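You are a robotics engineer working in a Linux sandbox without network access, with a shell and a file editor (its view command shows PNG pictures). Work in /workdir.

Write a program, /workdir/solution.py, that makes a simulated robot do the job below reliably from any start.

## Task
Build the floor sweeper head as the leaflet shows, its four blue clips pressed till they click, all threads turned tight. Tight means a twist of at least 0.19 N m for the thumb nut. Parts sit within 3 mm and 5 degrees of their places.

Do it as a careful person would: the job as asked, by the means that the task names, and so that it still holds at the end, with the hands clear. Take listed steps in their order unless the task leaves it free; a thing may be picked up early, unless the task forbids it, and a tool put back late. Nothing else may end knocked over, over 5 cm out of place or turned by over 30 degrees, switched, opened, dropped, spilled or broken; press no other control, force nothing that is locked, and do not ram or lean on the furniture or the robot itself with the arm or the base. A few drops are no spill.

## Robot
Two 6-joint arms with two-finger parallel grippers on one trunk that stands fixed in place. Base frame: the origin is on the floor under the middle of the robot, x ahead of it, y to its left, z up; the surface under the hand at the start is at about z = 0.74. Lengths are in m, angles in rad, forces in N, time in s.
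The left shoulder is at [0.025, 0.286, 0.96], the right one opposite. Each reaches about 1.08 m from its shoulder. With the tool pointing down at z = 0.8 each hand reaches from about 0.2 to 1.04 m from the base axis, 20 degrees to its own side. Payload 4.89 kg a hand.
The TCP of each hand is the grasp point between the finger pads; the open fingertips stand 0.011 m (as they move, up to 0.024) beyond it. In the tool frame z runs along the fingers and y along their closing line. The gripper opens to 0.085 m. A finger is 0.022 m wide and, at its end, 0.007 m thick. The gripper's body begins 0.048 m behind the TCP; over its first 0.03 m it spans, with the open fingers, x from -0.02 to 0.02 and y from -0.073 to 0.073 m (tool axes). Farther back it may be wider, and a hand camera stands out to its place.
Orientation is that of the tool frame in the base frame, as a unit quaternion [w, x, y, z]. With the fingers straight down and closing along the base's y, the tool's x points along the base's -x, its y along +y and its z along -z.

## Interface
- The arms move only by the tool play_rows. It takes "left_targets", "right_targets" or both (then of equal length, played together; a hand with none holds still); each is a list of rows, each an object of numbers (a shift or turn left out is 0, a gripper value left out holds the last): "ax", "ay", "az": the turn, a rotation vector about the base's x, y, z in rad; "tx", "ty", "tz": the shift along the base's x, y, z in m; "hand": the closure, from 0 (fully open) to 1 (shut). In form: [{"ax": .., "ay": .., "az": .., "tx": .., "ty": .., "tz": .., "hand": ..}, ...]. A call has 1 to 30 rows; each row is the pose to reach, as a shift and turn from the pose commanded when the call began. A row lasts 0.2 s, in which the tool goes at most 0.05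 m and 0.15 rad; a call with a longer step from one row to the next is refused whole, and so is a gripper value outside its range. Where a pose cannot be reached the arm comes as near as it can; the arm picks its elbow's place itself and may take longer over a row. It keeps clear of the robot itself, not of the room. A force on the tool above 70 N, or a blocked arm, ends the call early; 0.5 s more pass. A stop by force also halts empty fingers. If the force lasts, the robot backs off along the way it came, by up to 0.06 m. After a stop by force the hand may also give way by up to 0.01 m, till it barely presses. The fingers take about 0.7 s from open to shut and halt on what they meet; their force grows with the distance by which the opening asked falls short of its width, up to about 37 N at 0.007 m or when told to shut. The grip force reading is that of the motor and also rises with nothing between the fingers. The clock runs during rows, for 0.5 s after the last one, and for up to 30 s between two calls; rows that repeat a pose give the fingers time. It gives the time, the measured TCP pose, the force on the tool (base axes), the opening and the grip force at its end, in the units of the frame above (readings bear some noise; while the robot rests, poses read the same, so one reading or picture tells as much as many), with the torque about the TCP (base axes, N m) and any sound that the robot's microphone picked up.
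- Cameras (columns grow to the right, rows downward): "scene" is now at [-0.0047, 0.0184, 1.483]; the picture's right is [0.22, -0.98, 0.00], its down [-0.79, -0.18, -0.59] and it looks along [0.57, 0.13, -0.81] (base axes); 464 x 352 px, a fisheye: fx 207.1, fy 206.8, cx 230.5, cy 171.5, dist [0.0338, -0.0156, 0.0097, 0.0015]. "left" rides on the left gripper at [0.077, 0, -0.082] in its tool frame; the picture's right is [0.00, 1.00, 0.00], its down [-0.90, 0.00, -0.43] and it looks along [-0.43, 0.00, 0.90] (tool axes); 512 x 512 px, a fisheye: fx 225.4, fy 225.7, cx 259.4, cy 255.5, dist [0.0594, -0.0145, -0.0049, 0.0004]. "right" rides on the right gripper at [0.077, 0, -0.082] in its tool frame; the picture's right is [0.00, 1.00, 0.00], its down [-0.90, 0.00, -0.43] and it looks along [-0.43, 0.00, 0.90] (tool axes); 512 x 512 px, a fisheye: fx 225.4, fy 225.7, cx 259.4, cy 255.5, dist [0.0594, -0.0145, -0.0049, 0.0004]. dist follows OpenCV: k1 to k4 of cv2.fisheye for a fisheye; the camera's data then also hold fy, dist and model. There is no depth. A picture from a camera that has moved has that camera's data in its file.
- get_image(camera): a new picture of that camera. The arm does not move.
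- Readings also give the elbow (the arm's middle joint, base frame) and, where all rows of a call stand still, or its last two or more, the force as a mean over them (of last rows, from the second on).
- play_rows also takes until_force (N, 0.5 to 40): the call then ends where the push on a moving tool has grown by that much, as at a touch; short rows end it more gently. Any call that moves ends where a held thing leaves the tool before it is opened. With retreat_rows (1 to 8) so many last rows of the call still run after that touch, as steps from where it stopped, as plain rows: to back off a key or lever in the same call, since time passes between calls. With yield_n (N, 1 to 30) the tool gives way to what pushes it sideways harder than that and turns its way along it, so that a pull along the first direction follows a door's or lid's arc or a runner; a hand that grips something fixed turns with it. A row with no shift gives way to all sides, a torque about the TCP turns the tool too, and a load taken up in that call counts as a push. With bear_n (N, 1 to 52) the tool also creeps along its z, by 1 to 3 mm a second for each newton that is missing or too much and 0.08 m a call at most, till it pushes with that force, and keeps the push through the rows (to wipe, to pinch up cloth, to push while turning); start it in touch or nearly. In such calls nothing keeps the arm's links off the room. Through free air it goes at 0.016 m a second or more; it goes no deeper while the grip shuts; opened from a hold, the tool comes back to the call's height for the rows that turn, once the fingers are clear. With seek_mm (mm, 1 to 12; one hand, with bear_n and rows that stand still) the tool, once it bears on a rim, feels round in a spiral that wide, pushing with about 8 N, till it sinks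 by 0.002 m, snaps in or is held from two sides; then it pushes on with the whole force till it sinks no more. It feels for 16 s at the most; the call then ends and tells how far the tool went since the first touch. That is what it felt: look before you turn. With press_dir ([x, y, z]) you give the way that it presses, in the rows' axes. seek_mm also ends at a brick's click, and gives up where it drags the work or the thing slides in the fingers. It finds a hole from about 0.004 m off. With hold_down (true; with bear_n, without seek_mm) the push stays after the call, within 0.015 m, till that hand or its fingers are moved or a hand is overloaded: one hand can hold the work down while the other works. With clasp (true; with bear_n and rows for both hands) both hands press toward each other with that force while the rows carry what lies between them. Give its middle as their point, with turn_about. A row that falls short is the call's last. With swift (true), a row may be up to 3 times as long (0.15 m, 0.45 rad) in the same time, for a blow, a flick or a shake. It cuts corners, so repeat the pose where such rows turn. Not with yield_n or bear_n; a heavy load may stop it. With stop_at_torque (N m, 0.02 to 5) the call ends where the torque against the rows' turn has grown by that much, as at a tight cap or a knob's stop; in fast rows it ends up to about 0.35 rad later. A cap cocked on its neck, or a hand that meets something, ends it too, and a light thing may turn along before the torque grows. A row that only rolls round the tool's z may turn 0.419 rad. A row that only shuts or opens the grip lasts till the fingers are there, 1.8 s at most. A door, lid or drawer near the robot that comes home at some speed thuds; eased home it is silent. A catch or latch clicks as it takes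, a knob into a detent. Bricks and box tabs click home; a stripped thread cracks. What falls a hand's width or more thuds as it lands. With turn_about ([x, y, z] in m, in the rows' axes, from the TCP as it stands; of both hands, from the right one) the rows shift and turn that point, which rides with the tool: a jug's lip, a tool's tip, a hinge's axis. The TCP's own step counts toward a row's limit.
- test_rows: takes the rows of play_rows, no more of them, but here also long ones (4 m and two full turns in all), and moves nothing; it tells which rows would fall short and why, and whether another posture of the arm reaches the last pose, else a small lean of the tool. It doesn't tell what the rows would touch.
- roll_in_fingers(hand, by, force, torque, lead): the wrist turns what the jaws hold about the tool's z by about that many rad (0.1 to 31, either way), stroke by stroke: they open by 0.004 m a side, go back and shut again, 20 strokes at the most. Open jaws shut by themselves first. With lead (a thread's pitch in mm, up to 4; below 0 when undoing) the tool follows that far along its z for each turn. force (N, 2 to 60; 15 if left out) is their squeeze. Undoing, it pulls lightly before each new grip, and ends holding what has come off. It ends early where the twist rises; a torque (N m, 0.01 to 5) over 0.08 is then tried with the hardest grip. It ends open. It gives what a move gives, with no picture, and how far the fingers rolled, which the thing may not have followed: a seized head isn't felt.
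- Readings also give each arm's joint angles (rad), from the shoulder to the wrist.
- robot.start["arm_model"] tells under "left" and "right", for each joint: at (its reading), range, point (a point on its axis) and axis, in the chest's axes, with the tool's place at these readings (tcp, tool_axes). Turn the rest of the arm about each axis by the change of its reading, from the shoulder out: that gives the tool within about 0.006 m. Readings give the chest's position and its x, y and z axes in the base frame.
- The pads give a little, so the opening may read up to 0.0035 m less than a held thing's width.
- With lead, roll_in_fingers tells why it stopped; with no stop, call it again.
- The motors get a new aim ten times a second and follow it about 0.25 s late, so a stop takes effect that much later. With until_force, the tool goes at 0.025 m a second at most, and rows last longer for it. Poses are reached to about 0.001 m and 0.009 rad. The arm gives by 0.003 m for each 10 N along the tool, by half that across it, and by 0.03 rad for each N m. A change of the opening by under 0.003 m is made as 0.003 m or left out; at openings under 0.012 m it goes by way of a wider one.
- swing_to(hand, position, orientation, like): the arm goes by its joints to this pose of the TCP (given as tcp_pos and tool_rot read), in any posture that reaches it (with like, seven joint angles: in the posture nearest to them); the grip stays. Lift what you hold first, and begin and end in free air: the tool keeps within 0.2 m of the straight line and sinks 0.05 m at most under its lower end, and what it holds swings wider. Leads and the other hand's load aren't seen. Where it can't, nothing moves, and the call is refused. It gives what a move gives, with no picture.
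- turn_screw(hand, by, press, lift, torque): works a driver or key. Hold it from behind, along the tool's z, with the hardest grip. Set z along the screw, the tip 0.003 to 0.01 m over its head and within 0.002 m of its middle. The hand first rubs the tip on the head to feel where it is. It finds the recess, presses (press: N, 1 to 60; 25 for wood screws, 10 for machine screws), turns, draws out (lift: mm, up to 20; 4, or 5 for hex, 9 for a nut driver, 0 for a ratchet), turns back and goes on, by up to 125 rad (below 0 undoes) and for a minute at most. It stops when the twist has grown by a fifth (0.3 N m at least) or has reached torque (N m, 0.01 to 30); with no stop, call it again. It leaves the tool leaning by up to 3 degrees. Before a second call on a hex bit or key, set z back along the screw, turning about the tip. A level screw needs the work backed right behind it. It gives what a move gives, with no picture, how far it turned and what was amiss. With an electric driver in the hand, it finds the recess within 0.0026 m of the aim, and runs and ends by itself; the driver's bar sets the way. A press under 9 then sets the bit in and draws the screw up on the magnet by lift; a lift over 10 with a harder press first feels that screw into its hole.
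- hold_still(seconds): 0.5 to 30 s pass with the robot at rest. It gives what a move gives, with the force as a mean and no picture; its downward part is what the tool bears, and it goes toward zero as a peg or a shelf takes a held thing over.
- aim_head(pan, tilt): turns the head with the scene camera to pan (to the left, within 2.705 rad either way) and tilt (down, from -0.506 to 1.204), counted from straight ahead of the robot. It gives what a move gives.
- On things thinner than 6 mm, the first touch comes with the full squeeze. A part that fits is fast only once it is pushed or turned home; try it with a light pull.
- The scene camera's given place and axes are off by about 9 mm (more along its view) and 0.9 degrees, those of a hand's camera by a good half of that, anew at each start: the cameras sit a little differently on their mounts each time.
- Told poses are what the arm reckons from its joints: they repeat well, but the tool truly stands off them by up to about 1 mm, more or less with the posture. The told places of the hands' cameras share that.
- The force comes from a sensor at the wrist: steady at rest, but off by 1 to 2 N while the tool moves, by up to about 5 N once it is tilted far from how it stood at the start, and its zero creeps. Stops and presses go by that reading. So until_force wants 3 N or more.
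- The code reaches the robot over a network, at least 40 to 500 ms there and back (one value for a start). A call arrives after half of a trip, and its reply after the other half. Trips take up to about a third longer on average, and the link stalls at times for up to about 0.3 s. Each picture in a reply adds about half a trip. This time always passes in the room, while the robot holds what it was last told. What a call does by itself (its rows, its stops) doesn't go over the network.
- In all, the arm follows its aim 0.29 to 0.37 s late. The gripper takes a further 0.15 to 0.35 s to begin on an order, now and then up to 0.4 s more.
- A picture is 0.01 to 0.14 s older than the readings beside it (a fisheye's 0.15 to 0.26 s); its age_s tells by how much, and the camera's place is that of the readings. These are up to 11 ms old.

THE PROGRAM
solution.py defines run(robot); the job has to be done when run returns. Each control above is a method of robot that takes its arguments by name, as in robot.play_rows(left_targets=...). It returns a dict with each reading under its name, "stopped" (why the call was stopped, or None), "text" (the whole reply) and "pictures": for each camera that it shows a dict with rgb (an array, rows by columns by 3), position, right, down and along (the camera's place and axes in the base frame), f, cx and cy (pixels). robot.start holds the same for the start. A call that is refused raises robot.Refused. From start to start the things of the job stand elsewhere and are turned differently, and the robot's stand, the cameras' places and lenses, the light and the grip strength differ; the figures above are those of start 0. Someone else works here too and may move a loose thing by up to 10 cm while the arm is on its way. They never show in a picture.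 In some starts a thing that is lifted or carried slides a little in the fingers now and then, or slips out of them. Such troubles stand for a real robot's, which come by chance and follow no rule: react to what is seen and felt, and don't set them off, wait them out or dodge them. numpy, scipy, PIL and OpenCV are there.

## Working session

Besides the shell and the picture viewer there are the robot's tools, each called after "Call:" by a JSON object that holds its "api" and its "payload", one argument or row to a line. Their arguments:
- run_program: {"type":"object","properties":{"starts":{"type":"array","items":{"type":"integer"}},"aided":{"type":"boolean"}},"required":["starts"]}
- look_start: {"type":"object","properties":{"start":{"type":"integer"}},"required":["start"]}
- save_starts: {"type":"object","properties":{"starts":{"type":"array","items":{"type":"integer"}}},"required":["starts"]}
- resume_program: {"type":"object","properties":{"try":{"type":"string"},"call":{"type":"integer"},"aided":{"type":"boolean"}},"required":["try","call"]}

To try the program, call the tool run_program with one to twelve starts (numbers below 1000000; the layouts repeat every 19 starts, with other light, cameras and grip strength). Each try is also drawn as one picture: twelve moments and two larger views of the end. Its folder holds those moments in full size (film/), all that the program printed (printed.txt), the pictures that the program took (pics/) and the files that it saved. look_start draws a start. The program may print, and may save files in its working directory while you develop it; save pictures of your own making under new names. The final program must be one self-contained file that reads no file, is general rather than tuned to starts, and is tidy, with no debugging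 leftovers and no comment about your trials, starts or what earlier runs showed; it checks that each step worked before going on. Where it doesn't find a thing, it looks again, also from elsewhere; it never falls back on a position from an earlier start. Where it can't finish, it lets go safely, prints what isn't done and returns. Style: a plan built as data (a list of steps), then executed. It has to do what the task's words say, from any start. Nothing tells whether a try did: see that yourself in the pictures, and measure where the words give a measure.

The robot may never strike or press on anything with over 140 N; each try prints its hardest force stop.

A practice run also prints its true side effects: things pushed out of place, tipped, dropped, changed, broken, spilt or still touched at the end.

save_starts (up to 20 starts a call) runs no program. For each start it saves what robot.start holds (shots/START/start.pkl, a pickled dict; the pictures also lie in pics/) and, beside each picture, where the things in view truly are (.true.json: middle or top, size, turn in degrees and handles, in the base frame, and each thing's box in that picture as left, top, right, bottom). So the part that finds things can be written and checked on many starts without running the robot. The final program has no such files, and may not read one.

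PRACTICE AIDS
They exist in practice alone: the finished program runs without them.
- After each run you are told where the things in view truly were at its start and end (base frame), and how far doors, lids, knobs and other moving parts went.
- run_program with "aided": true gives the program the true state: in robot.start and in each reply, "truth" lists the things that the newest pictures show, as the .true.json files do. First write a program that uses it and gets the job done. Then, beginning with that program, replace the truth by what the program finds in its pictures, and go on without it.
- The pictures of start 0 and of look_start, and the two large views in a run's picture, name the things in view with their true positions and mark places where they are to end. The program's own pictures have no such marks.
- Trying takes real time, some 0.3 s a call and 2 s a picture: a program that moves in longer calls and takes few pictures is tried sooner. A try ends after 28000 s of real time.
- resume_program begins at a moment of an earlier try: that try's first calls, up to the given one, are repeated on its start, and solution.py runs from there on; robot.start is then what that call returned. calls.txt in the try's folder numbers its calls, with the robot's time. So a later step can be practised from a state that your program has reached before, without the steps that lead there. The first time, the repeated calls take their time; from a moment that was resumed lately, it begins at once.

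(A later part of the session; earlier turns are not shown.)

```bash
cd /workdir && wc -l src/*.py && cat dev.json
```

```text
   183 src/10_geom.py
    99 src/20_models.py
    82 src/25_gripper.py
   173 src/30_view.py
   168 src/40_arm.py
    82 src/50_chassis.py
   307 src/55_find.py
   307 src/60_plan.py
    34 src/65_steps.py
   430 src/70_job.py
    16 src/90_run.py
   136 src/95_dev.py
  2017 total
{"patch": "/workdir/tmp/drop.py"}
```

```bash
cd /workdir && cat src/10_geom.py src/20_models.py src/25_gripper.py
```

```text
import collections
import functools
import itertools
from dataclasses import dataclass, field, replace

import cv2
import numpy as np
from scipy import ndimage
from scipy.optimize import least_squares
from scipy.spatial import ConvexHull, cKDTree
from scipy.spatial.transform import Rotation

MM = 0.001
DEG = np.pi / 180
X, Y, Z = np.eye(3)


# ---------------------------------------------------------------- poses (4 x 4 matrices)

def pose(shift=(0, 0, 0), turn=(0, 0, 0)):
    """A pose from a shift and a rotation vector or matrix."""
    T = np.eye(4)
    T[:3, :3] = turn if np.ndim(turn) == 2 else Rotation.from_rotvec(turn).as_matrix()
    T[:3, 3] = shift
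    return T


def inverse(T):
    return pose(-T[:3, :3].T @ T[:3, 3], T[:3, :3].T)


def place(T, points):
    return np.asarray(points) @ T[:3, :3].T + T[:3, 3]


def shifted(T, shift):
    return pose(T[:3, 3] + shift, T[:3, :3])


def nudged(T, step):
    """T shifted by step[:3] and turned about its own origin by step[3:], both in the outer axes."""
    return pose(T[:3, 3] + step[:3], Rotation.from_rotvec(step[3:]).as_matrix() @ T[:3, :3])


def between(A, B):
    """The step that nudges A to B."""
    return np.r_[B[:3, 3] - A[:3, 3], Rotation.from_matrix(B[:3, :3] @ A[:3, :3].T).as_rotvec()]


def norm(v):
    return np.linalg.norm(v, axis=-1)


def unit(v):
    return v / np.maximum(norm(v), 1e-12)[..., None]


def heading(T):
    return np.arctan2(T[1, 0], T[0, 0])


def tilt(T):
    """The angle between the pose's z and straight up."""
    return np.arccos(np.clip(T[2, 2], -1, 1))


# ---------------------------------------------------------------- shapes (unions of convex pieces, given in mm)

def box(x, y, z):
    """Corners of a box; each argument is a range, or a width about 0."""
    spans = [s if np.ndim(s) else (-s / 2, s / 2) for s in (x, y, z)]
    return np.array(list(itertools.product(*spans)), float)


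def prism(outline, y):
    """An outline in x and z, drawn out along y."""
    return np.array([(x, side, z) for x, z in outline for side in (-y / 2, y / 2)], float)


def rod(diameter, z, x=0.0, y=0.0, sides=24):
    a = np.arange(sides) * 2 * np.pi / sides
    return np.array([(x + diameter / 2 * np.cos(t), y + diameter / 2 * np.sin(t), h) for t in a for h in z])


def frame(x, y, inner_x, inner_y, wall, z):
    """Four walls round a rectangular opening."""
    a, b = inner_x / 2, inner_y / 2
    walls = [box((a, a + wall), 2 * (b + wall), z), box((-a - wall, -a), 2 * (b + wall), z),
             box(2 * a, (b, b + wall), z), box(2 * a, (-b - wall, -b), z)]
    return [w + (x, y, 0) for w in walls]


def mirrored(pieces, *axes):
    for axis in axes:
        pieces = pieces + [p * (1 - 2 * axis) for p in pieces]
    return pieces


class Shape:
    """A solid with sample points on its edges. Rings (x, y, z, diameter) are the rims of upright holes."""

    def __init__(self, pieces, rings=(), spacing=2.0):
        self.pieces = [np.asarray(p, float) * MM for p in pieces]
        self.corners = np.vstack(self.pieces)
        self.low, self.high = self.corners.min(0), self.corners.max(0)
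        self.middle = (self.low + self.high) / 2
        self.radius = norm(self.corners - self.middle).max()
        planes, samples = [], []
        for piece in self.pieces:
            equations = ConvexHull(piece).equations
            faces = equations[np.unique(np.round(equations, 5) + 0.0, axis=0, return_index=True)[1]]
            planes.append(faces)
            samples += self._edges(piece, faces, spacing * MM)
        self.planes = np.vstack(planes)
        self.starts = np.cumsum([0] + [len(p) for p in planes[:-1]])
        samples = self._creases(np.array(samples))
        for x, y, z, diameter in rings:
            for t in np.linspace(0, 2 * np.pi, max(12, int(diameter * 4 / spacing)), endpoint=False):
                out = np.array([np.cos(t), np.sin(t), 0])
                samples.append([(np.array([x, y, z]) + out * diameter / 2) * MM, np.cross(Z, out), Z, -out, Z])
        self.points, self.along, self.face_a, self.face_b, self.outward = np.array(samples).transpose(1, 0, 2)
        self.smooth = np.sum(self.face_a * self.face_b, 1) > 0.9

    @staticmethod
    def _edges(piece, faces, spacing):
        on = np.abs(piece @ faces[:, :3].T + faces[:, 3]) < 1e-7
        samples = []
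        for i, j in np.argwhere(np.triu(on.T.astype(int) @ on == 2, 1)):
            a, b = piece[on[:, i] & on[:, j]]
            count = max(1, round(norm(b - a) / spacing))
            samples += [[a + (b - a) * (k + 0.5) / count, unit(b - a), faces[i, :3], faces[j, :3]]
                        for k in range(count)]
        return samples

    def _creases(self, samples):
        """Keeps the edge samples that are edges of the union too, each with a direction into free air."""
        point, _, a, b = samples.transpose(1, 0, 2)
        ways = np.array([unit(a + b), unit(a - b), unit(b - a)])
        free = np.array([self.distance(point + 0.1 * MM * way) > 0 for way in ways])
        keep = np.flatnonzero(free.all(0) | (free.sum(0) == 1))
        keep = keep[np.unique(np.round(point[keep], 5), axis=0, return_index=True)[1]]
        return [[*samples[i], ways[free[:, i].argmax(), i]] for i in keep]

    def distance(self, points):
        """A lower bound of each point's distance from the solid; below 0 inside."""
        heights = points @ self.planes[:, :3].T + self.planes[:, 3]
        return np.maximum.reduceat(heights, self.starts, axis=1).min(1)

    def cast(self, eye, rays, margin=0.0):
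        """How far each unit ray from the eye goes before it meets the solid, grown by margin."""
        depth = np.full(len(rays), np.inf)
        ahead = np.maximum(rays @ (self.middle - eye), 0)
        near = np.flatnonzero(np.sum((self.middle - eye) ** 2) - ahead ** 2 < (self.radius + 2 * margin + MM) ** 2)
        for batch in np.array_split(near, len(near) // 1000 + 1):
            drop = rays[batch].astype(np.float32) @ -self.planes[:, :3].T.astype(np.float32)
            drop[np.abs(drop) < 1e-9] = 1e-9
            t = (self.planes[:, :3] @ eye + self.planes[:, 3] - margin).astype(np.float32) / drop
            enter = np.maximum(np.maximum.reduceat(np.where(drop > 0, t, 0), self.starts, axis=1), 0)
            leave = np.minimum.reduceat(np.where(drop < 0, t, np.inf), self.starts, axis=1)
            depth[batch] = np.where(enter < leave, enter, np.inf).min(1)
        return depth

    def hides(self, points, eye, margin=0.0):
        return self.cast(eye, unit(points - eye), margin) < norm(points - eye)


def clearance(moving, solids, enough=15 * MM):
    """The least distance between two lists of (shape, pose)s, below 0 where they overlap, and at most enough."""
    least = enough
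    for (a, A), (b, B) in itertools.product(moving, solids):
        if norm(place(A, a.middle) - place(B, b.middle)) < a.radius + b.radius + least:
            for points, solid in ((place(inverse(B) @ A, a.points), b), (place(inverse(A) @ B, b.points), a)):
                points = points[np.all((points > solid.low - enough) & (points < solid.high + enough), 1)]
                least = solid.distance(points).min(initial=least)
    return least


def lowest(solids):
    return min(place(T, shape.corners)[:, 2].min() for shape, T in solids)


def highest(solids):
    return max(place(T, shape.corners)[:, 2].max() for shape, T in solids)


# ---------------------------------------------------------------- the kit
# Every shape stands on z = 0 as it does in the finished head, with y along the rollers.

ALONG_Y = Rotation.from_rotvec(X * np.pi / 2).as_matrix()

PLATE_PIECES = (mirrored([box(200, (69, 100), (0, 4))], Y) + mirrored([box((46, 100), 138, (0, 4))], X)
                + [box(16, 138, (0, 4))])
PLATE = Shape(PLATE_PIECES, spacing=5)
CHASSIS = Shape(PLATE_PIECES
                + mirrored(frame(27.25, 80, 23.2, 15.2, 2.6, (4, 14)) + frame(53.3, 62, 7, 9, 2.7, (4, 14)), X, Y)
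                + mirrored(frame(78.85, 0, 29.3, 121.3, 2.7, (4, 13)), X)
                + mirrored([rod(10.5, (4, 36.5), 0, 55), rod(5.4, (36.5, 82.5), 0, 55)], Y), spacing=4)
BLOCK = Shape([box(22, 14, (0, 11.3))]
              + mirrored([prism([(3.4, 11.3), (11, 11.3), (11, 26), (6, 26), (3.4, 22.6)], 14)], X), spacing=1.5)
CLIP = Shape([box(29, 16, (7, 16)), box(5.6, 12, (0, 7))]
             + mirrored([prism([(11.6, 7), (14.5, 7), (14.5, 0), (13, 0), (11.6, 2.2)], 14)], X), spacing=1.5)
ROLLER = Shape([rod(35, (-68, 68)) @ ALONG_Y + (0, 0, 17.5), rod(5, (-86, 86)) @ ALONG_Y + (0, 0, 17.5)], spacing=3)
COMB = Shape([box(8, 132, (18, 30)), box(2, 103, (4, 18))] + mirrored([box(6, (58, 66), (0, 18))], Y), spacing=2.5)
BIN = Shape([box(28, 120, (0, 3))] + frame(0, 0, 22.2, 114.2, 2.9, (3, 28)), spacing=3)
HOOD = Shape([box(200, 200, (0, 43)), box(31.6, 152, (43, 57))], [(0, y, 57, 7) for y in (-55, 55)], spacing=5)
BRACKET = Shape([box(26, 140, (0, 8)), rod(25.9, (8, 48))], [(0, -55, 8, 7), (0, 55, 8, 7), (0, 0, 48, 19)], spacing=3)
NUT = Shape([rod(15.5, (0, 4.3)), rod(25.6, (4.3, 14.7))], [(0, 0, 14.7, 6.4)], spacing=1.5)

# The workplace, in the chassis's frame: the board with its holders, and the room behind it that the leaflet may take.
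TABLE_Z = -10 * MM
TABLE = Shape([box(1200, 1600, (-60, -10))], spacing=400)
BOARD = Shape([box((-115, 215), 880, (-10, 0))], spacing=20)
HOLDERS = Shape([box(20, 10, (0, 27)) + (x, -235 + y, 0) for x in (-75, -5) for y in (-77, 77)]
                + [box(15, 17, (0, 8)) + (x, -235 + y, 0) for x in (60, 105) for y in (-62, 62)], spacing=4)
LEAFLET_ROOM = Shape([prism([(220, -10), (440, -10), (440, 290), (355, 290)], 520) - (0, 20, 0)], spacing=15)

# The leaflet's sheet and its whole stand, from the middle of its lower edge.
SHEET = Shape([prism([(0, 0), (3, 0), (144, 265), (141, 265)], 420)], spacing=6)
STAND = Shape([prism([(-7, 0), (195, 0), (155, 272), (134, 272)], 428)], spacing=15)

# Colours, relative to the white table.
WOOD, WHITE = (0.74, 0.61, 0.49), (1.0, 1.0, 1.0)
BLUE, GREEN, ORANGE, RED = (0.27, 0.46, 0.89), (0.36, 0.74, 0.46), (0.78, 0.38, 0.11), (0.82, 0.28, 0.25)
PALETTE = [WOOD, WHITE, BLUE, GREEN, ORANGE, RED]
WHITE_LEVEL = 180.0

UPRIGHT, ON_HEAD, ON_SIDE, ON_FACE = (0, 0, 0), (0, np.pi, 0), (0, np.pi / 2, 0), (np.pi / 2, 0, 0)


@dataclass(eq=False)
class Kind:
    """A kind of part. Its sites are where it can be gripped: the closing line, the point between the fingertips
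    and the width there, in mm, the best first. Its rests are the ways it can lie."""
    name: str
    number: int
    shape: Shape
    colour: tuple
    brightness: tuple = (0.1, 2.0)
    rests: tuple = (UPRIGHT,)
    sites: list = field(default_factory=list)


@dataclass(eq=False)
class Thing:
    kind: Kind
    pose: np.ndarray

    @property
    def solid(self):
        return self.kind.shape, self.pose

    @property
    def middle(self):
        return place(self.pose, self.kind.shape.middle)

    def fills(self, T):
        """Whether the thing takes up the same room as it would at T, judged by its upper half."""
        shape, off = self.kind.shape, inverse(T) @ self.pose
        upper = shape.corners[shape.corners[:, 2] > shape.middle[2]]
        return tilt(off) < 15 * DEG and shape.distance(place(off, upper)).max() < 2.5 * MM + shape.radius / 100


ANY_REST, LONG_REST = (UPRIGHT, ON_SIDE, ON_FACE, ON_HEAD), (UPRIGHT, ON_SIDE, ON_HEAD)
STATIONS = (0, -16, 16, -32, 32)
BASE = Kind("chassis", 1, CHASSIS, WHITE, (0.27, 0.66))
BEARING_BLOCK = Kind("bearing block", 4, BLOCK, WHITE, (0.5, 2.0), ANY_REST,
                     [(X, (0, 0, 15), 22), (Y, (0, 0, 15), 14), (Z, (0, 0, 13), 26)])
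BRUSH_ROLLER = Kind("brush roller", 2, ROLLER, WHITE, (0.0, 0.38), sites=[(X, (0, y, 13.5), 35) for y in STATIONS])
BEARING_CLIP = Kind("bearing clip", 4, CLIP, BLUE, rests=ANY_REST,
                    sites=[(X, (0, 0, 8), 29), (Y, (0, 0, 10), 16), (Z, (0, 0, 8), 16)])
ROLLER_COMB = Kind("roller comb", 2, COMB, GREEN, rests=LONG_REST,
                   sites=[(X, (0, y, 24.5), 8) for y in STATIONS] + [(Z, (0, y, 15), 30) for y in (-60, 60)])
DUST_BOX = Kind("dust box", 2, BIN, ORANGE, rests=LONG_REST,
                sites=[(X, (x, y, 14), 2.9) for y in STATIONS for x in (-12.55, 12.55)]
                + [(line, (0, y, 14), 28) for line in (X, Z) for y in (-40, 40)])
SWEEPER_HOOD = Kind("hood", 1, HOOD, RED, sites=[(X, (0, 0, 47.5), 32)])
POLE_BRACKET = Kind("pole bracket", 1, BRACKET, WHITE, (0.1, 2.0), (UPRIGHT, ON_SIDE),
                    [(X, (0, y, 4.5), 26) for y in (0, -16, 16)] + [(Z, (0, y, 4), 8) for y in (-50, 50)])
THUMB_NUT = Kind("thumb nut", 2, NUT, WHITE, (0.0, 0.36), LONG_REST,
                 [((np.cos(a), np.sin(a), 0), (0, 0, z), 25.6) for z in (6, 10) for a in np.arange(8) * np.pi / 8])
LARGEST_FIRST = [SWEEPER_HOOD, BRUSH_ROLLER, DUST_BOX, ROLLER_COMB, POLE_BRACKET, BEARING_CLIP, THUMB_NUT,
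                 BEARING_BLOCK]


# ---------------------------------------------------------------- the gripper and the arm

FULL_GAP = 85.1 * MM
DOWN = np.diag([-1.0, 1.0, -1.0])
LENS = np.array([77.5, 0.0, -82.0]) * MM


def tip_reach(gap):
    """How far the fingertips stand beyond the TCP at this opening."""
    return np.sqrt((57.5 * MM) ** 2 - (gap / 2 - 5.7 * MM) ** 2) - 33.2 * MM


def link(joints, radius, width):
    """The hull of round joints at (y, z) in the fingers' plane."""
    ring = [(radius * np.cos(t), radius * np.sin(t)) for t in np.arange(0.5, 8) * np.pi / 4]
    return np.array([(x, y + dy, z + dz) for y, z in joints for dy, dz in ring for x in (-width / 2, width / 2)])


def hull(points):
    return points[ConvexHull(points).vertices]


@functools.lru_cache(maxsize=None)
def gripper_shape(gap_mm, whole):
    g, tip = gap_mm / 2, tip_reach(gap_mm * MM) / MM
    swing = 0.8 * (1 - gap_mm * MM / FULL_GAP) - 0.13
    knuckle, heel = (30.6 + 31.8 * np.cos(swing), -83.5 + 31.8 * np.sin(swing)), (g + 25.5, tip - 51)
    pieces = mirrored([box(22, (g, g + 7), (tip - 38, tip)), box(15, (g + 7, g + 14), (tip - 42, tip - 5)),
                       hull(link([(g + 8, tip - 44.5), heel], 6.5, 27)), hull(link([heel, knuckle], 7, 27)),
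                       hull(link([(13.2, -77.5), (g + 8, tip - 44.5)], 6.5, 39))], Y)
    pieces += [prism([(-20, -48), (20, -48), (24, -80), (-24, -80)], 60), rod(84, (-150, -76), sides=12)]
    if whole:
        pieces += [box((-58, -28), 50, (-135, -73)), box((40, 100), 44, (-120, -74)), rod(100, (-300, -150), sides=12)]
    return Shape(pieces, spacing=5)


def gripper(gap, whole=True):
    """The gripper in the tool's frame; whole adds the camera and the wrist."""
    return gripper_shape(max(1, round(gap / MM)), whole)


class Linkage:
    """Kinematics of one arm with its elbow up, as if it were the left one; side -1 mirrors it."""
    UPPER, FORE, OFFSET, WRIST, HAND = 0.425, 0.3922, 0.134, 0.0997, 0.2419
    LOWEST_WRIST = 0.885
    LOW = np.array([-2.9, -1.6, 0.22, -1.1, 0.4, -2.95])
    HIGH = np.array([2.9, 1.9, 2.75, 4.7, np.pi - 0.4, 2.95])

    def __init__(self, side, base):
        self.mirror = np.diag([1.0, side, 1.0, 1.0])
        self.base = np.array(base) * (1, side, 1)

    def tool(self, joints):
        pan, lift, elbow, pitch, lean, roll = joints
        plane = Rotation.from_euler("Z", -pan).as_matrix()
        turn = plane @ Rotation.from_euler("YXZ", [lift + elbow - pitch, lean - np.pi / 2, roll]).as_matrix()
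        reach = [(self.UPPER, lift), (self.FORE, lift + elbow), (self.WRIST, lift + elbow - pitch + np.pi / 2)]
        wrist = sum(length * np.array([np.sin(a), 0, np.cos(a)]) for length, a in reach) - self.OFFSET * Y
        return self.mirror @ pose(self.base + plane @ wrist - self.HAND * turn[:, 2], turn @ DOWN) @ self.mirror

    def joints(self, T, slack=0.0):
        """The joint angles for a tool pose, or None where it is out of comfortable reach."""
        T = self.mirror @ T @ self.mirror
        wrist = T[:3, 3] - self.HAND * T[:3, 2] - self.base
        span = norm(wrist[:2])
        if span < 1.5 * self.OFFSET:
            return None
        pan = -np.arctan2(wrist[1], wrist[0]) - np.arcsin(self.OFFSET / span)
        back = Rotation.from_euler("Z", pan).as_matrix()
        turn = back @ T[:3, :3] @ DOWN
        slope, roll = np.arctan2(turn[0, 2], turn[2, 2]), np.arctan2(turn[1, 0], turn[1, 1])
        lean = -np.arcsin(np.clip(turn[1, 2], -1, 1))
        ahead, _, up = back @ wrist - self.WRIST * np.array([np.cos(slope), 0, -np.sin(slope)])
        if self.base[2] + up < self.LOWEST_WRIST - slack / 10:
            return None
        bend = (ahead ** 2 + up ** 2 - self.UPPER ** 2 - self.FORE ** 2) / (2 * self.UPPER * self.FORE)
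        elbow = np.arccos(np.clip(bend, -1, 1))
        lift = np.arctan2(ahead, up) - np.arctan2(self.FORE * np.sin(elbow), self.UPPER + self.FORE * np.cos(elbow))
        joints = np.array([pan, lift, elbow, lift + elbow - slope, lean + np.pi / 2, roll])
        return joints if np.all((joints > self.LOW - slack) & (joints < self.HIGH + slack)) else None
```

```bash
cd /workdir && cat src/30_view.py src/40_arm.py
```

```text
# ---------------------------------------------------------------- pictures, and fitting shapes to them

class View:
    """A fisheye picture with the pose of its camera."""

    def __init__(self, picture, mount=np.eye(4), white=1.0):
        axes = np.column_stack([picture["right"], picture["down"], picture["along"]])
        self.told = pose(picture["position"], Rotation.from_matrix(axes).as_matrix())
        self.pose = self.told @ mount
        self.focal = np.array([picture["f"], picture["fy"]])
        self.centre = np.array([picture["cx"], picture["cy"]])
        self.bend = np.r_[1.0, picture["dist"]]
        self.rgb = (picture["rgb"] / white).astype(np.float32)
        self.blockers = []
        self.picture, self.white = picture, white  # DEV

    @property
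    def eye(self):
        return self.pose[:3, 3]

    def project(self, points):
        p = (points - self.eye) @ self.pose[:3, :3]
        off = np.maximum(np.hypot(p[..., 0], p[..., 1]), 1e-12)
        angle = np.arctan2(off, p[..., 2])
        radius = np.minimum(angle, 1.6) * np.polyval(self.bend[::-1], np.minimum(angle, 1.6) ** 2)
        return self.centre + self.focal * p[..., :2] * (radius / off)[..., None]

    def project_with_slopes(self, points):
        """The points' pixels, and how these move with a shift along x, y and z."""
        pixels = self.project(points)
        return pixels, (self.project(points[:, None] + 1e-5 * np.eye(3)) - pixels[:, None]) / 1e-5

    def rays(self, pixels):
        p = (np.asarray(pixels) - self.centre) / self.focal
        table = np.linspace(0, 1.6, 400)
        angle = np.interp(norm(p), table * np.polyval(self.bend[::-1], table ** 2), table)[..., None]
        return np.concatenate([unit(p) * np.sin(angle), np.cos(angle)], -1) @ self.pose[:3, :3].T

    def covers(self, pixels):
        return norm(pixels - self.centre) < 245

    def sample(self, image, pixels):
        pixels = pixels.astype(np.float32)
        return cv2.remap(image, pixels[..., 0], pixels[..., 1], cv2.INTER_LINEAR, borderMode=cv2.BORDER_REPLICATE)

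    def clear(self, points, others=(), margin=0.7 * MM):
        """Which points are in the picture and hidden neither by the fingers nor by the other (shape, pose)s."""
        seen = self.covers(self.project(points))
        for shape, T in itertools.chain(self.blockers, others):
            back = inverse(T)
            seen[seen] = ~shape.hides(place(back, points[seen]), place(back, self.eye), margin)
        return seen

    def coarse_rays(self):
        height, width = self.rgb.shape[:2]
        return self.rays(np.stack(np.meshgrid(np.arange(0.5, width, 2), np.arange(0.5, height, 2)), -1))

    def depth(self, solids, margin=0.0):
        """A picture of the distances to the nearest of these (shape, pose)s."""
        rays = self.coarse_rays.reshape(-1, 3)
        depth = np.full(len(rays), 9.0)
        for shape, T in solids:
            depth = np.minimum(depth, shape.cast(place(inverse(T), self.eye), rays @ T[:3, :3], margin))
        return depth.reshape(self.coarse_rays.shape[:2]).astype(np.float32).repeat(2, 0).repeat(2, 1)

    def open_area(self):
        """A picture that is 1 where neither the gripper nor the lens's rim blocks the sight."""
        inside = self.covers(np.indices(self.rgb.shape[:2]).transpose(1, 2, 0)[..., ::-1])
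        return (inside & (self.depth(self.blockers, 2.5 * MM) > 1)).astype(np.float32)

    def shades(self):
        """For each pixel, the nearest hue of the palette and the brightness relative to the table's."""
        rgb = cv2.GaussianBlur(self.rgb, (0, 0), 0.7) / WHITE_LEVEL
        hue, light = (rgb @ unit(np.array(PALETTE, np.float32)).T).argmax(2), rgb.max(2)
        hue[(light < 0.1) | (light < 0.33) & (hue == PALETTE.index(WOOD))] = PALETTE.index(WHITE)
        return hue, light

    def shows(self, kind, shade=1.0):
        """Where the picture has the kind's colour; with shade below 1, also that much darker."""
        (hue, light), (darkest, lightest) = self.shades, kind.brightness
        return (hue == PALETTE.index(kind.colour)) & (light >= shade * darkest) & (light <= lightest)

    def tally(self, thing, others):
        """Of the pixels that the thing would cover, how many have its colour, are in sight, and there are in all."""
        own = self.depth([thing.solid], -0.5 * MM)
        seen = (own < np.minimum(1, self.depth(others, MM) + MM)) & (self.open_area > 0)
        return np.array([np.sum(seen & self.shows(thing.kind)), seen.sum(), np.sum(own < 1)])


def visible_edges(view, shape, T, others=()):
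    """Indices of the shape's edge samples that show in the view."""
    eye = place(inverse(T), view.eye)
    sight = unit(eye - shape.points)
    a, b = np.sum(shape.face_a * sight, 1), np.sum(shape.face_b * sight, 1)
    shows = np.where(shape.smooth, a * b < 0, True) & (np.abs(np.sum(shape.along * sight, 1)) < 0.97)
    index = np.flatnonzero(shows)
    index = index[~shape.hides(shape.points[index] + 0.15 * MM * shape.outward[index], eye)]
    return index[view.clear(place(T, shape.points[index]), others)]


def edge_normals(view, points, along):
    """Pixels of edge points, the edges' normals there, and how far a shift of a point moves it along that normal."""
    pixels, slopes = view.project_with_slopes(points)
    normals = unit(np.einsum("ki,kij->kj", along, slopes)) @ np.array([[0, 1], [-1, 0]])
    return pixels, normals, np.einsum("kij,kj->ki", slopes, normals)


def nearest_edges(view, pixels, normals, reach):
    """Along each normal, the offset in pixels and the strength of the likeliest colour edge."""
    step = 0.5
    offsets = np.arange(-np.ceil(2 * reach) - 4, np.ceil(2 * reach) + 5) * step
    lines = pixels[:, None] + offsets[:, None] * normals[:, None]
    sideways = 1.2 * normals[:, None, ::-1] * (1, -1)
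    colours = sum(view.sample(view.rgb, lines + k * sideways) for k in (-1, 0, 1)) / 3
    slope = norm(ndimage.gaussian_filter1d(colours, 1.0, axis=1, order=1))[:, 3:-3] / step
    left, middle, right = slope[:, :-2], slope[:, 1:-1], slope[:, 2:]
    offsets = offsets[4:-4]
    merit = np.where((middle >= left) & (middle > right), np.sqrt(middle) * np.exp(-(offsets / reach) ** 2), 0)
    best = (np.arange(len(pixels)), merit.argmax(1))
    curve = np.minimum(left[best] - 2 * middle[best] + right[best], -1e-6)
    fine = np.clip((left[best] - right[best]) / curve / 2, -1, 1) * step
    return offsets[best[1]] + fine, np.where(merit[best] > 0, middle[best], 0)


def firmness(shift, turn):
    """Information matrix of a pose that is known to these shifts and turns along the outer axes."""
    return np.diag(1 / np.r_[np.broadcast_to(shift, 3), np.broadcast_to(turn, 3)] ** 2)


@dataclass
class Fit:
    pose: np.ndarray
    support: float
    count: int
    information: np.ndarray

    @property
    def evidence(self):
        return self.count * (self.support - 0.2)


def fit_edges(views, shape, T, prior, others=(), reaches=(6, 4, 3, 2, 1.5, 1.5), anchor=None):
    """Moves the pose T till the shape's edges lie on the pictures' edges; prior ties it to the anchor."""
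    anchor = T if anchor is None else anchor
    support, count, information = 0.0, 0, prior
    for reach in reaches:
        rows, offsets, strengths = [], [], []
        for view in views:
            index = visible_edges(view, shape, T, others)
            if len(index):
                points = place(T, shape.points[index])
                pixels, normals, slopes = edge_normals(view, points, shape.along[index] @ T[:3, :3].T)
                offset, strength = nearest_edges(view, pixels, normals, reach)
                rows.append(np.hstack([slopes, np.cross(points - T[:3, 3], slopes)]))
                offsets.append(offset)
                strengths.append(strength)
        if not rows:
            break
        rows, offsets, strengths = np.vstack(rows), np.concatenate(offsets), np.concatenate(strengths)
        trust = strengths ** 2 / (strengths ** 2 + 10.0 ** 2)
        step, drift = np.zeros(6), between(anchor, T)
        for scale in np.array([1.0, 0.5, 0.3, 0.25]) * reach:
            weights = trust / (1 + ((offsets - rows @ step) / scale) ** 2) ** 2
            information = (rows.T * weights) @ rows + prior
            step = np.linalg.solve(information, (rows.T * weights) @ offsets - prior @ drift)
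        T = nudged(T, step)
        support, count = np.mean(trust * np.exp(-((offsets - rows @ step) / 0.8) ** 2)), len(rows)
    return Fit(T, support, count, information)


# ---------------------------------------------------------------- moving and sensing

class Trouble(Exception):
    """A try at a step went wrong; the step can be tried anew."""


def upright_tool(position, yaw=0.0, pitch=0.0):
    """A tool pose with the fingers down, turned by yaw and then pitched away from its camera."""
    return pose(position, Rotation.from_euler("ZY", [yaw, -pitch]).as_matrix() @ DOWN)


def tool_yaw(T):
    return heading(T @ pose(turn=DOWN))


def backed(T, distance):
    """The tool pose T drawn back along its fingers."""
    return T @ pose(-distance * Z)


class Arm:
    """One arm with its gripper and camera. `aim` is the pose last commanded, `pose` the one measured, and `held`
    the thing in the fingers, with its pose in the tool's frame."""

    def __init__(self, robot, readings, name):
        self.robot, self.readings, self.name = robot, readings, name
        self.side = 1 if name == "left" else -1
        self.base = np.array(readings["chest position"]) + robot.start["arm_model"][name]["point"][0]
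        self.linkage = Linkage(self.side, self.base)
        self.aim = self.pose
        self.mount, self.white = np.eye(4), np.ones(3)
        self.partner = self.held = self.grasp = None
        self.sounds = ""

    @property
    def pose(self):
        turn = Rotation.from_quat(np.roll(self.readings[f"{self.name}_tool_rot"], -1))
        return pose(self.readings[f"{self.name}_tcp_pos"], turn.as_matrix())

    @property
    def gap(self):
        return self.readings[f"{self.name}_finger_gap"]

    def spans(self, width):
        """Whether the fingers stand as they would on a thing this wide."""
        return max(0.8 * MM, width - 4 * MM) < self.gap < width + 1.5 * MM

    def reaches(self, *poses):
        return all(self.linkage.joints(T) is not None for T in poses)

    def call(self, control, **arguments):
        try:
            reply = getattr(self.robot, control)(**arguments)
        except self.robot.Refused as refusal:
            raise Trouble(f"{control} was refused: {refusal}") from None
        self.readings.update(reply)
        self.sounds += str(reply.get("heard", ""))
        TRACE_CALL(self, reply)
        return reply

    def play(self, poses, gap=None, **options):
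        """Runs through the poses, a row each, and tells why it stopped early, if it did."""
        for first in range(0, len(poses), 20):
            batch = poses[first:first + 20]
            rows = [dict(zip(("tx", "ty", "tz", "ax", "ay", "az"), between(self.aim, T).tolist())) for T in batch]
            if gap is not None:
                rows[0]["hand"] = float(np.clip(1 - gap / FULL_GAP, 0, 1))
            stopped = self.call("play_rows", **{f"{self.name}_targets": rows}, **options)["stopped"]
            self.aim = self.pose if stopped else batch[-1]
            if stopped:
                return stopped
        return None

    def settle(self):
        """Draws the aim toward the measured pose, in free air and at rest, so that the two do not drift apart."""
        miss = between(self.aim, self.pose)
        self.aim = nudged(self.aim, miss if norm(miss[:3]) > 1.2 * MM or norm(miss[3:]) > DEG else miss / 2)
        return miss

    def line(self, T):
        """Poses on the straight way to T."""
        step = between(self.aim, T)
        count = int(max(norm(step[:3]) / 0.045, norm(step[3:]) / 0.14)) + 1
        return [nudged(self.aim, step * (k + 1) / count) for k in range(count)]

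    def route(self, start, goal, raised):
        """Poses on the way by the joints from start to goal; `raised` lifts a pose clear of the bench."""
        ends = [raised(start), raised(goal)]
        first, last = self.linkage.joints(ends[0], slack=np.inf), self.linkage.joints(ends[1], slack=0.15)
        if first is None or last is None:
            return None
        floor = min(T[2, 3] for T in ends)
        way = [self.linkage.tool(first + (last - first) * f) for f in np.linspace(0, 1, 40)]
        way = [start] + [raised(shifted(T, Z * max(0.0, floor - T[2, 3]))) for T in way] + [goal]
        steps = np.array([between(A, B) for A, B in zip(way, way[1:])])
        clock = np.r_[0, np.cumsum(np.maximum(norm(steps[:, :3]) / 0.045, norm(steps[:, 3:]) / 0.135) + 1e-9)]
        spans = [(a, b) for a, b in itertools.pairwise(clock[[0, 1, -2, -1]]) if b - a > 0.02]
        ticks = [t for a, b in spans for t in np.linspace(a, b, int(b - a) + 2)[1:]]
        legs = np.minimum(np.searchsorted(clock, ticks) - 1, len(steps) - 1)
        poses = [nudged(way[i], steps[i] * (t - clock[i]) / (clock[i + 1] - clock[i])) for i, t in zip(legs, ticks)]
        return poses[:-1] + [goal]

    def follow(self, poses, gap=None):
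        """Moves through free air and comes to rest."""
        stopped = self.play(poses + poses[-1:], gap)
        miss = self.settle()
        if stopped or norm(miss[:3]) > 12 * MM or norm(miss[3:]) > 3 * DEG:
            raise Trouble(f"the {self.name} hand fell short of its aim ({stopped or 'out of reach'})")

    def move(self, T, gap=None):
        self.follow(self.line(T), gap)

    def feel(self, T, force=4.0):
        """Goes straight to T, but only till a push of this many newtons; tells whether it met one."""
        start, step = self.aim, between(self.aim, T)
        stopped = self.play(self.line(T), until_force=force)
        if stopped and "as much as was asked" not in stopped:
            raise Trouble(f"the {self.name} hand was {stopped}")
        if stopped:
            done = between(start, self.pose)[:3] @ step[:3] / (step[:3] @ step[:3] + 1e-12)
            self.aim = nudged(start, step * np.clip(done, 0, 1))
        return bool(stopped)

    def press(self, force, rows=4, **options):
        """Pushes straight down on the spot. The command then lies as deep as the arm gives under the push."""
        if not self.play([self.aim] * rows, bear_n=force, press_dir=[0, 0, -1], **options):
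            self.aim = shifted(self.pose, -0.5 * MM * force * Z)

    def roll(self, angle, torque):
        """Turns a nut between the fingers; gives how far they turned and why they stopped."""
        reply = self.call("roll_in_fingers", hand=self.name, by=angle, lead=float(np.sign(angle)), torque=torque)
        self.aim = self.pose
        return abs(reply.get("fingers rolled", 0.0)), reply["stopped"] or ""

    def grip(self, gap):
        self.play([self.aim], gap)

    def take(self, thing, grasp):
        """Shuts the fingers, which stand round the thing."""
        self.grip(0.0)
        if not self.spans(grasp.width):
            raise Trouble(f"the fingers did not close on the {thing.kind.name} as they should")
        ideal = inverse(grasp.tool)
        off_centre = between(ideal, inverse(self.pose) @ thing.pose)[:3] * (1, 0, 1)
        self.held, self.grasp = Thing(thing.kind, shifted(ideal, off_centre)), grasp

    def release(self):
        """Opens the fingers a little; gives what they held, where it is."""
        thing, self.held = self.carried, None
        self.grip(max(self.gap + 5 * MM, 12 * MM))
        return thing

    @property
    def carried(self):
        """The held thing with its pose in the base frame."""
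        return self.held and Thing(self.held.kind, self.pose @ self.held.pose)

    def solids(self, T, gap=None):
        """The gripper and what it holds, with the tool at T."""
        held = [(self.held.kind.shape, T @ self.held.pose)] if self.held else []
        return [(gripper(self.gap if gap is None else gap), T)] + held

    def look(self):
        view = View(self.call("get_image", camera=self.name)["pictures"][self.name], self.mount, self.white)
        view.blockers = [(gripper(self.gap + 2 * MM * bool(self.held), whole=False), self.pose)]
        return view
```

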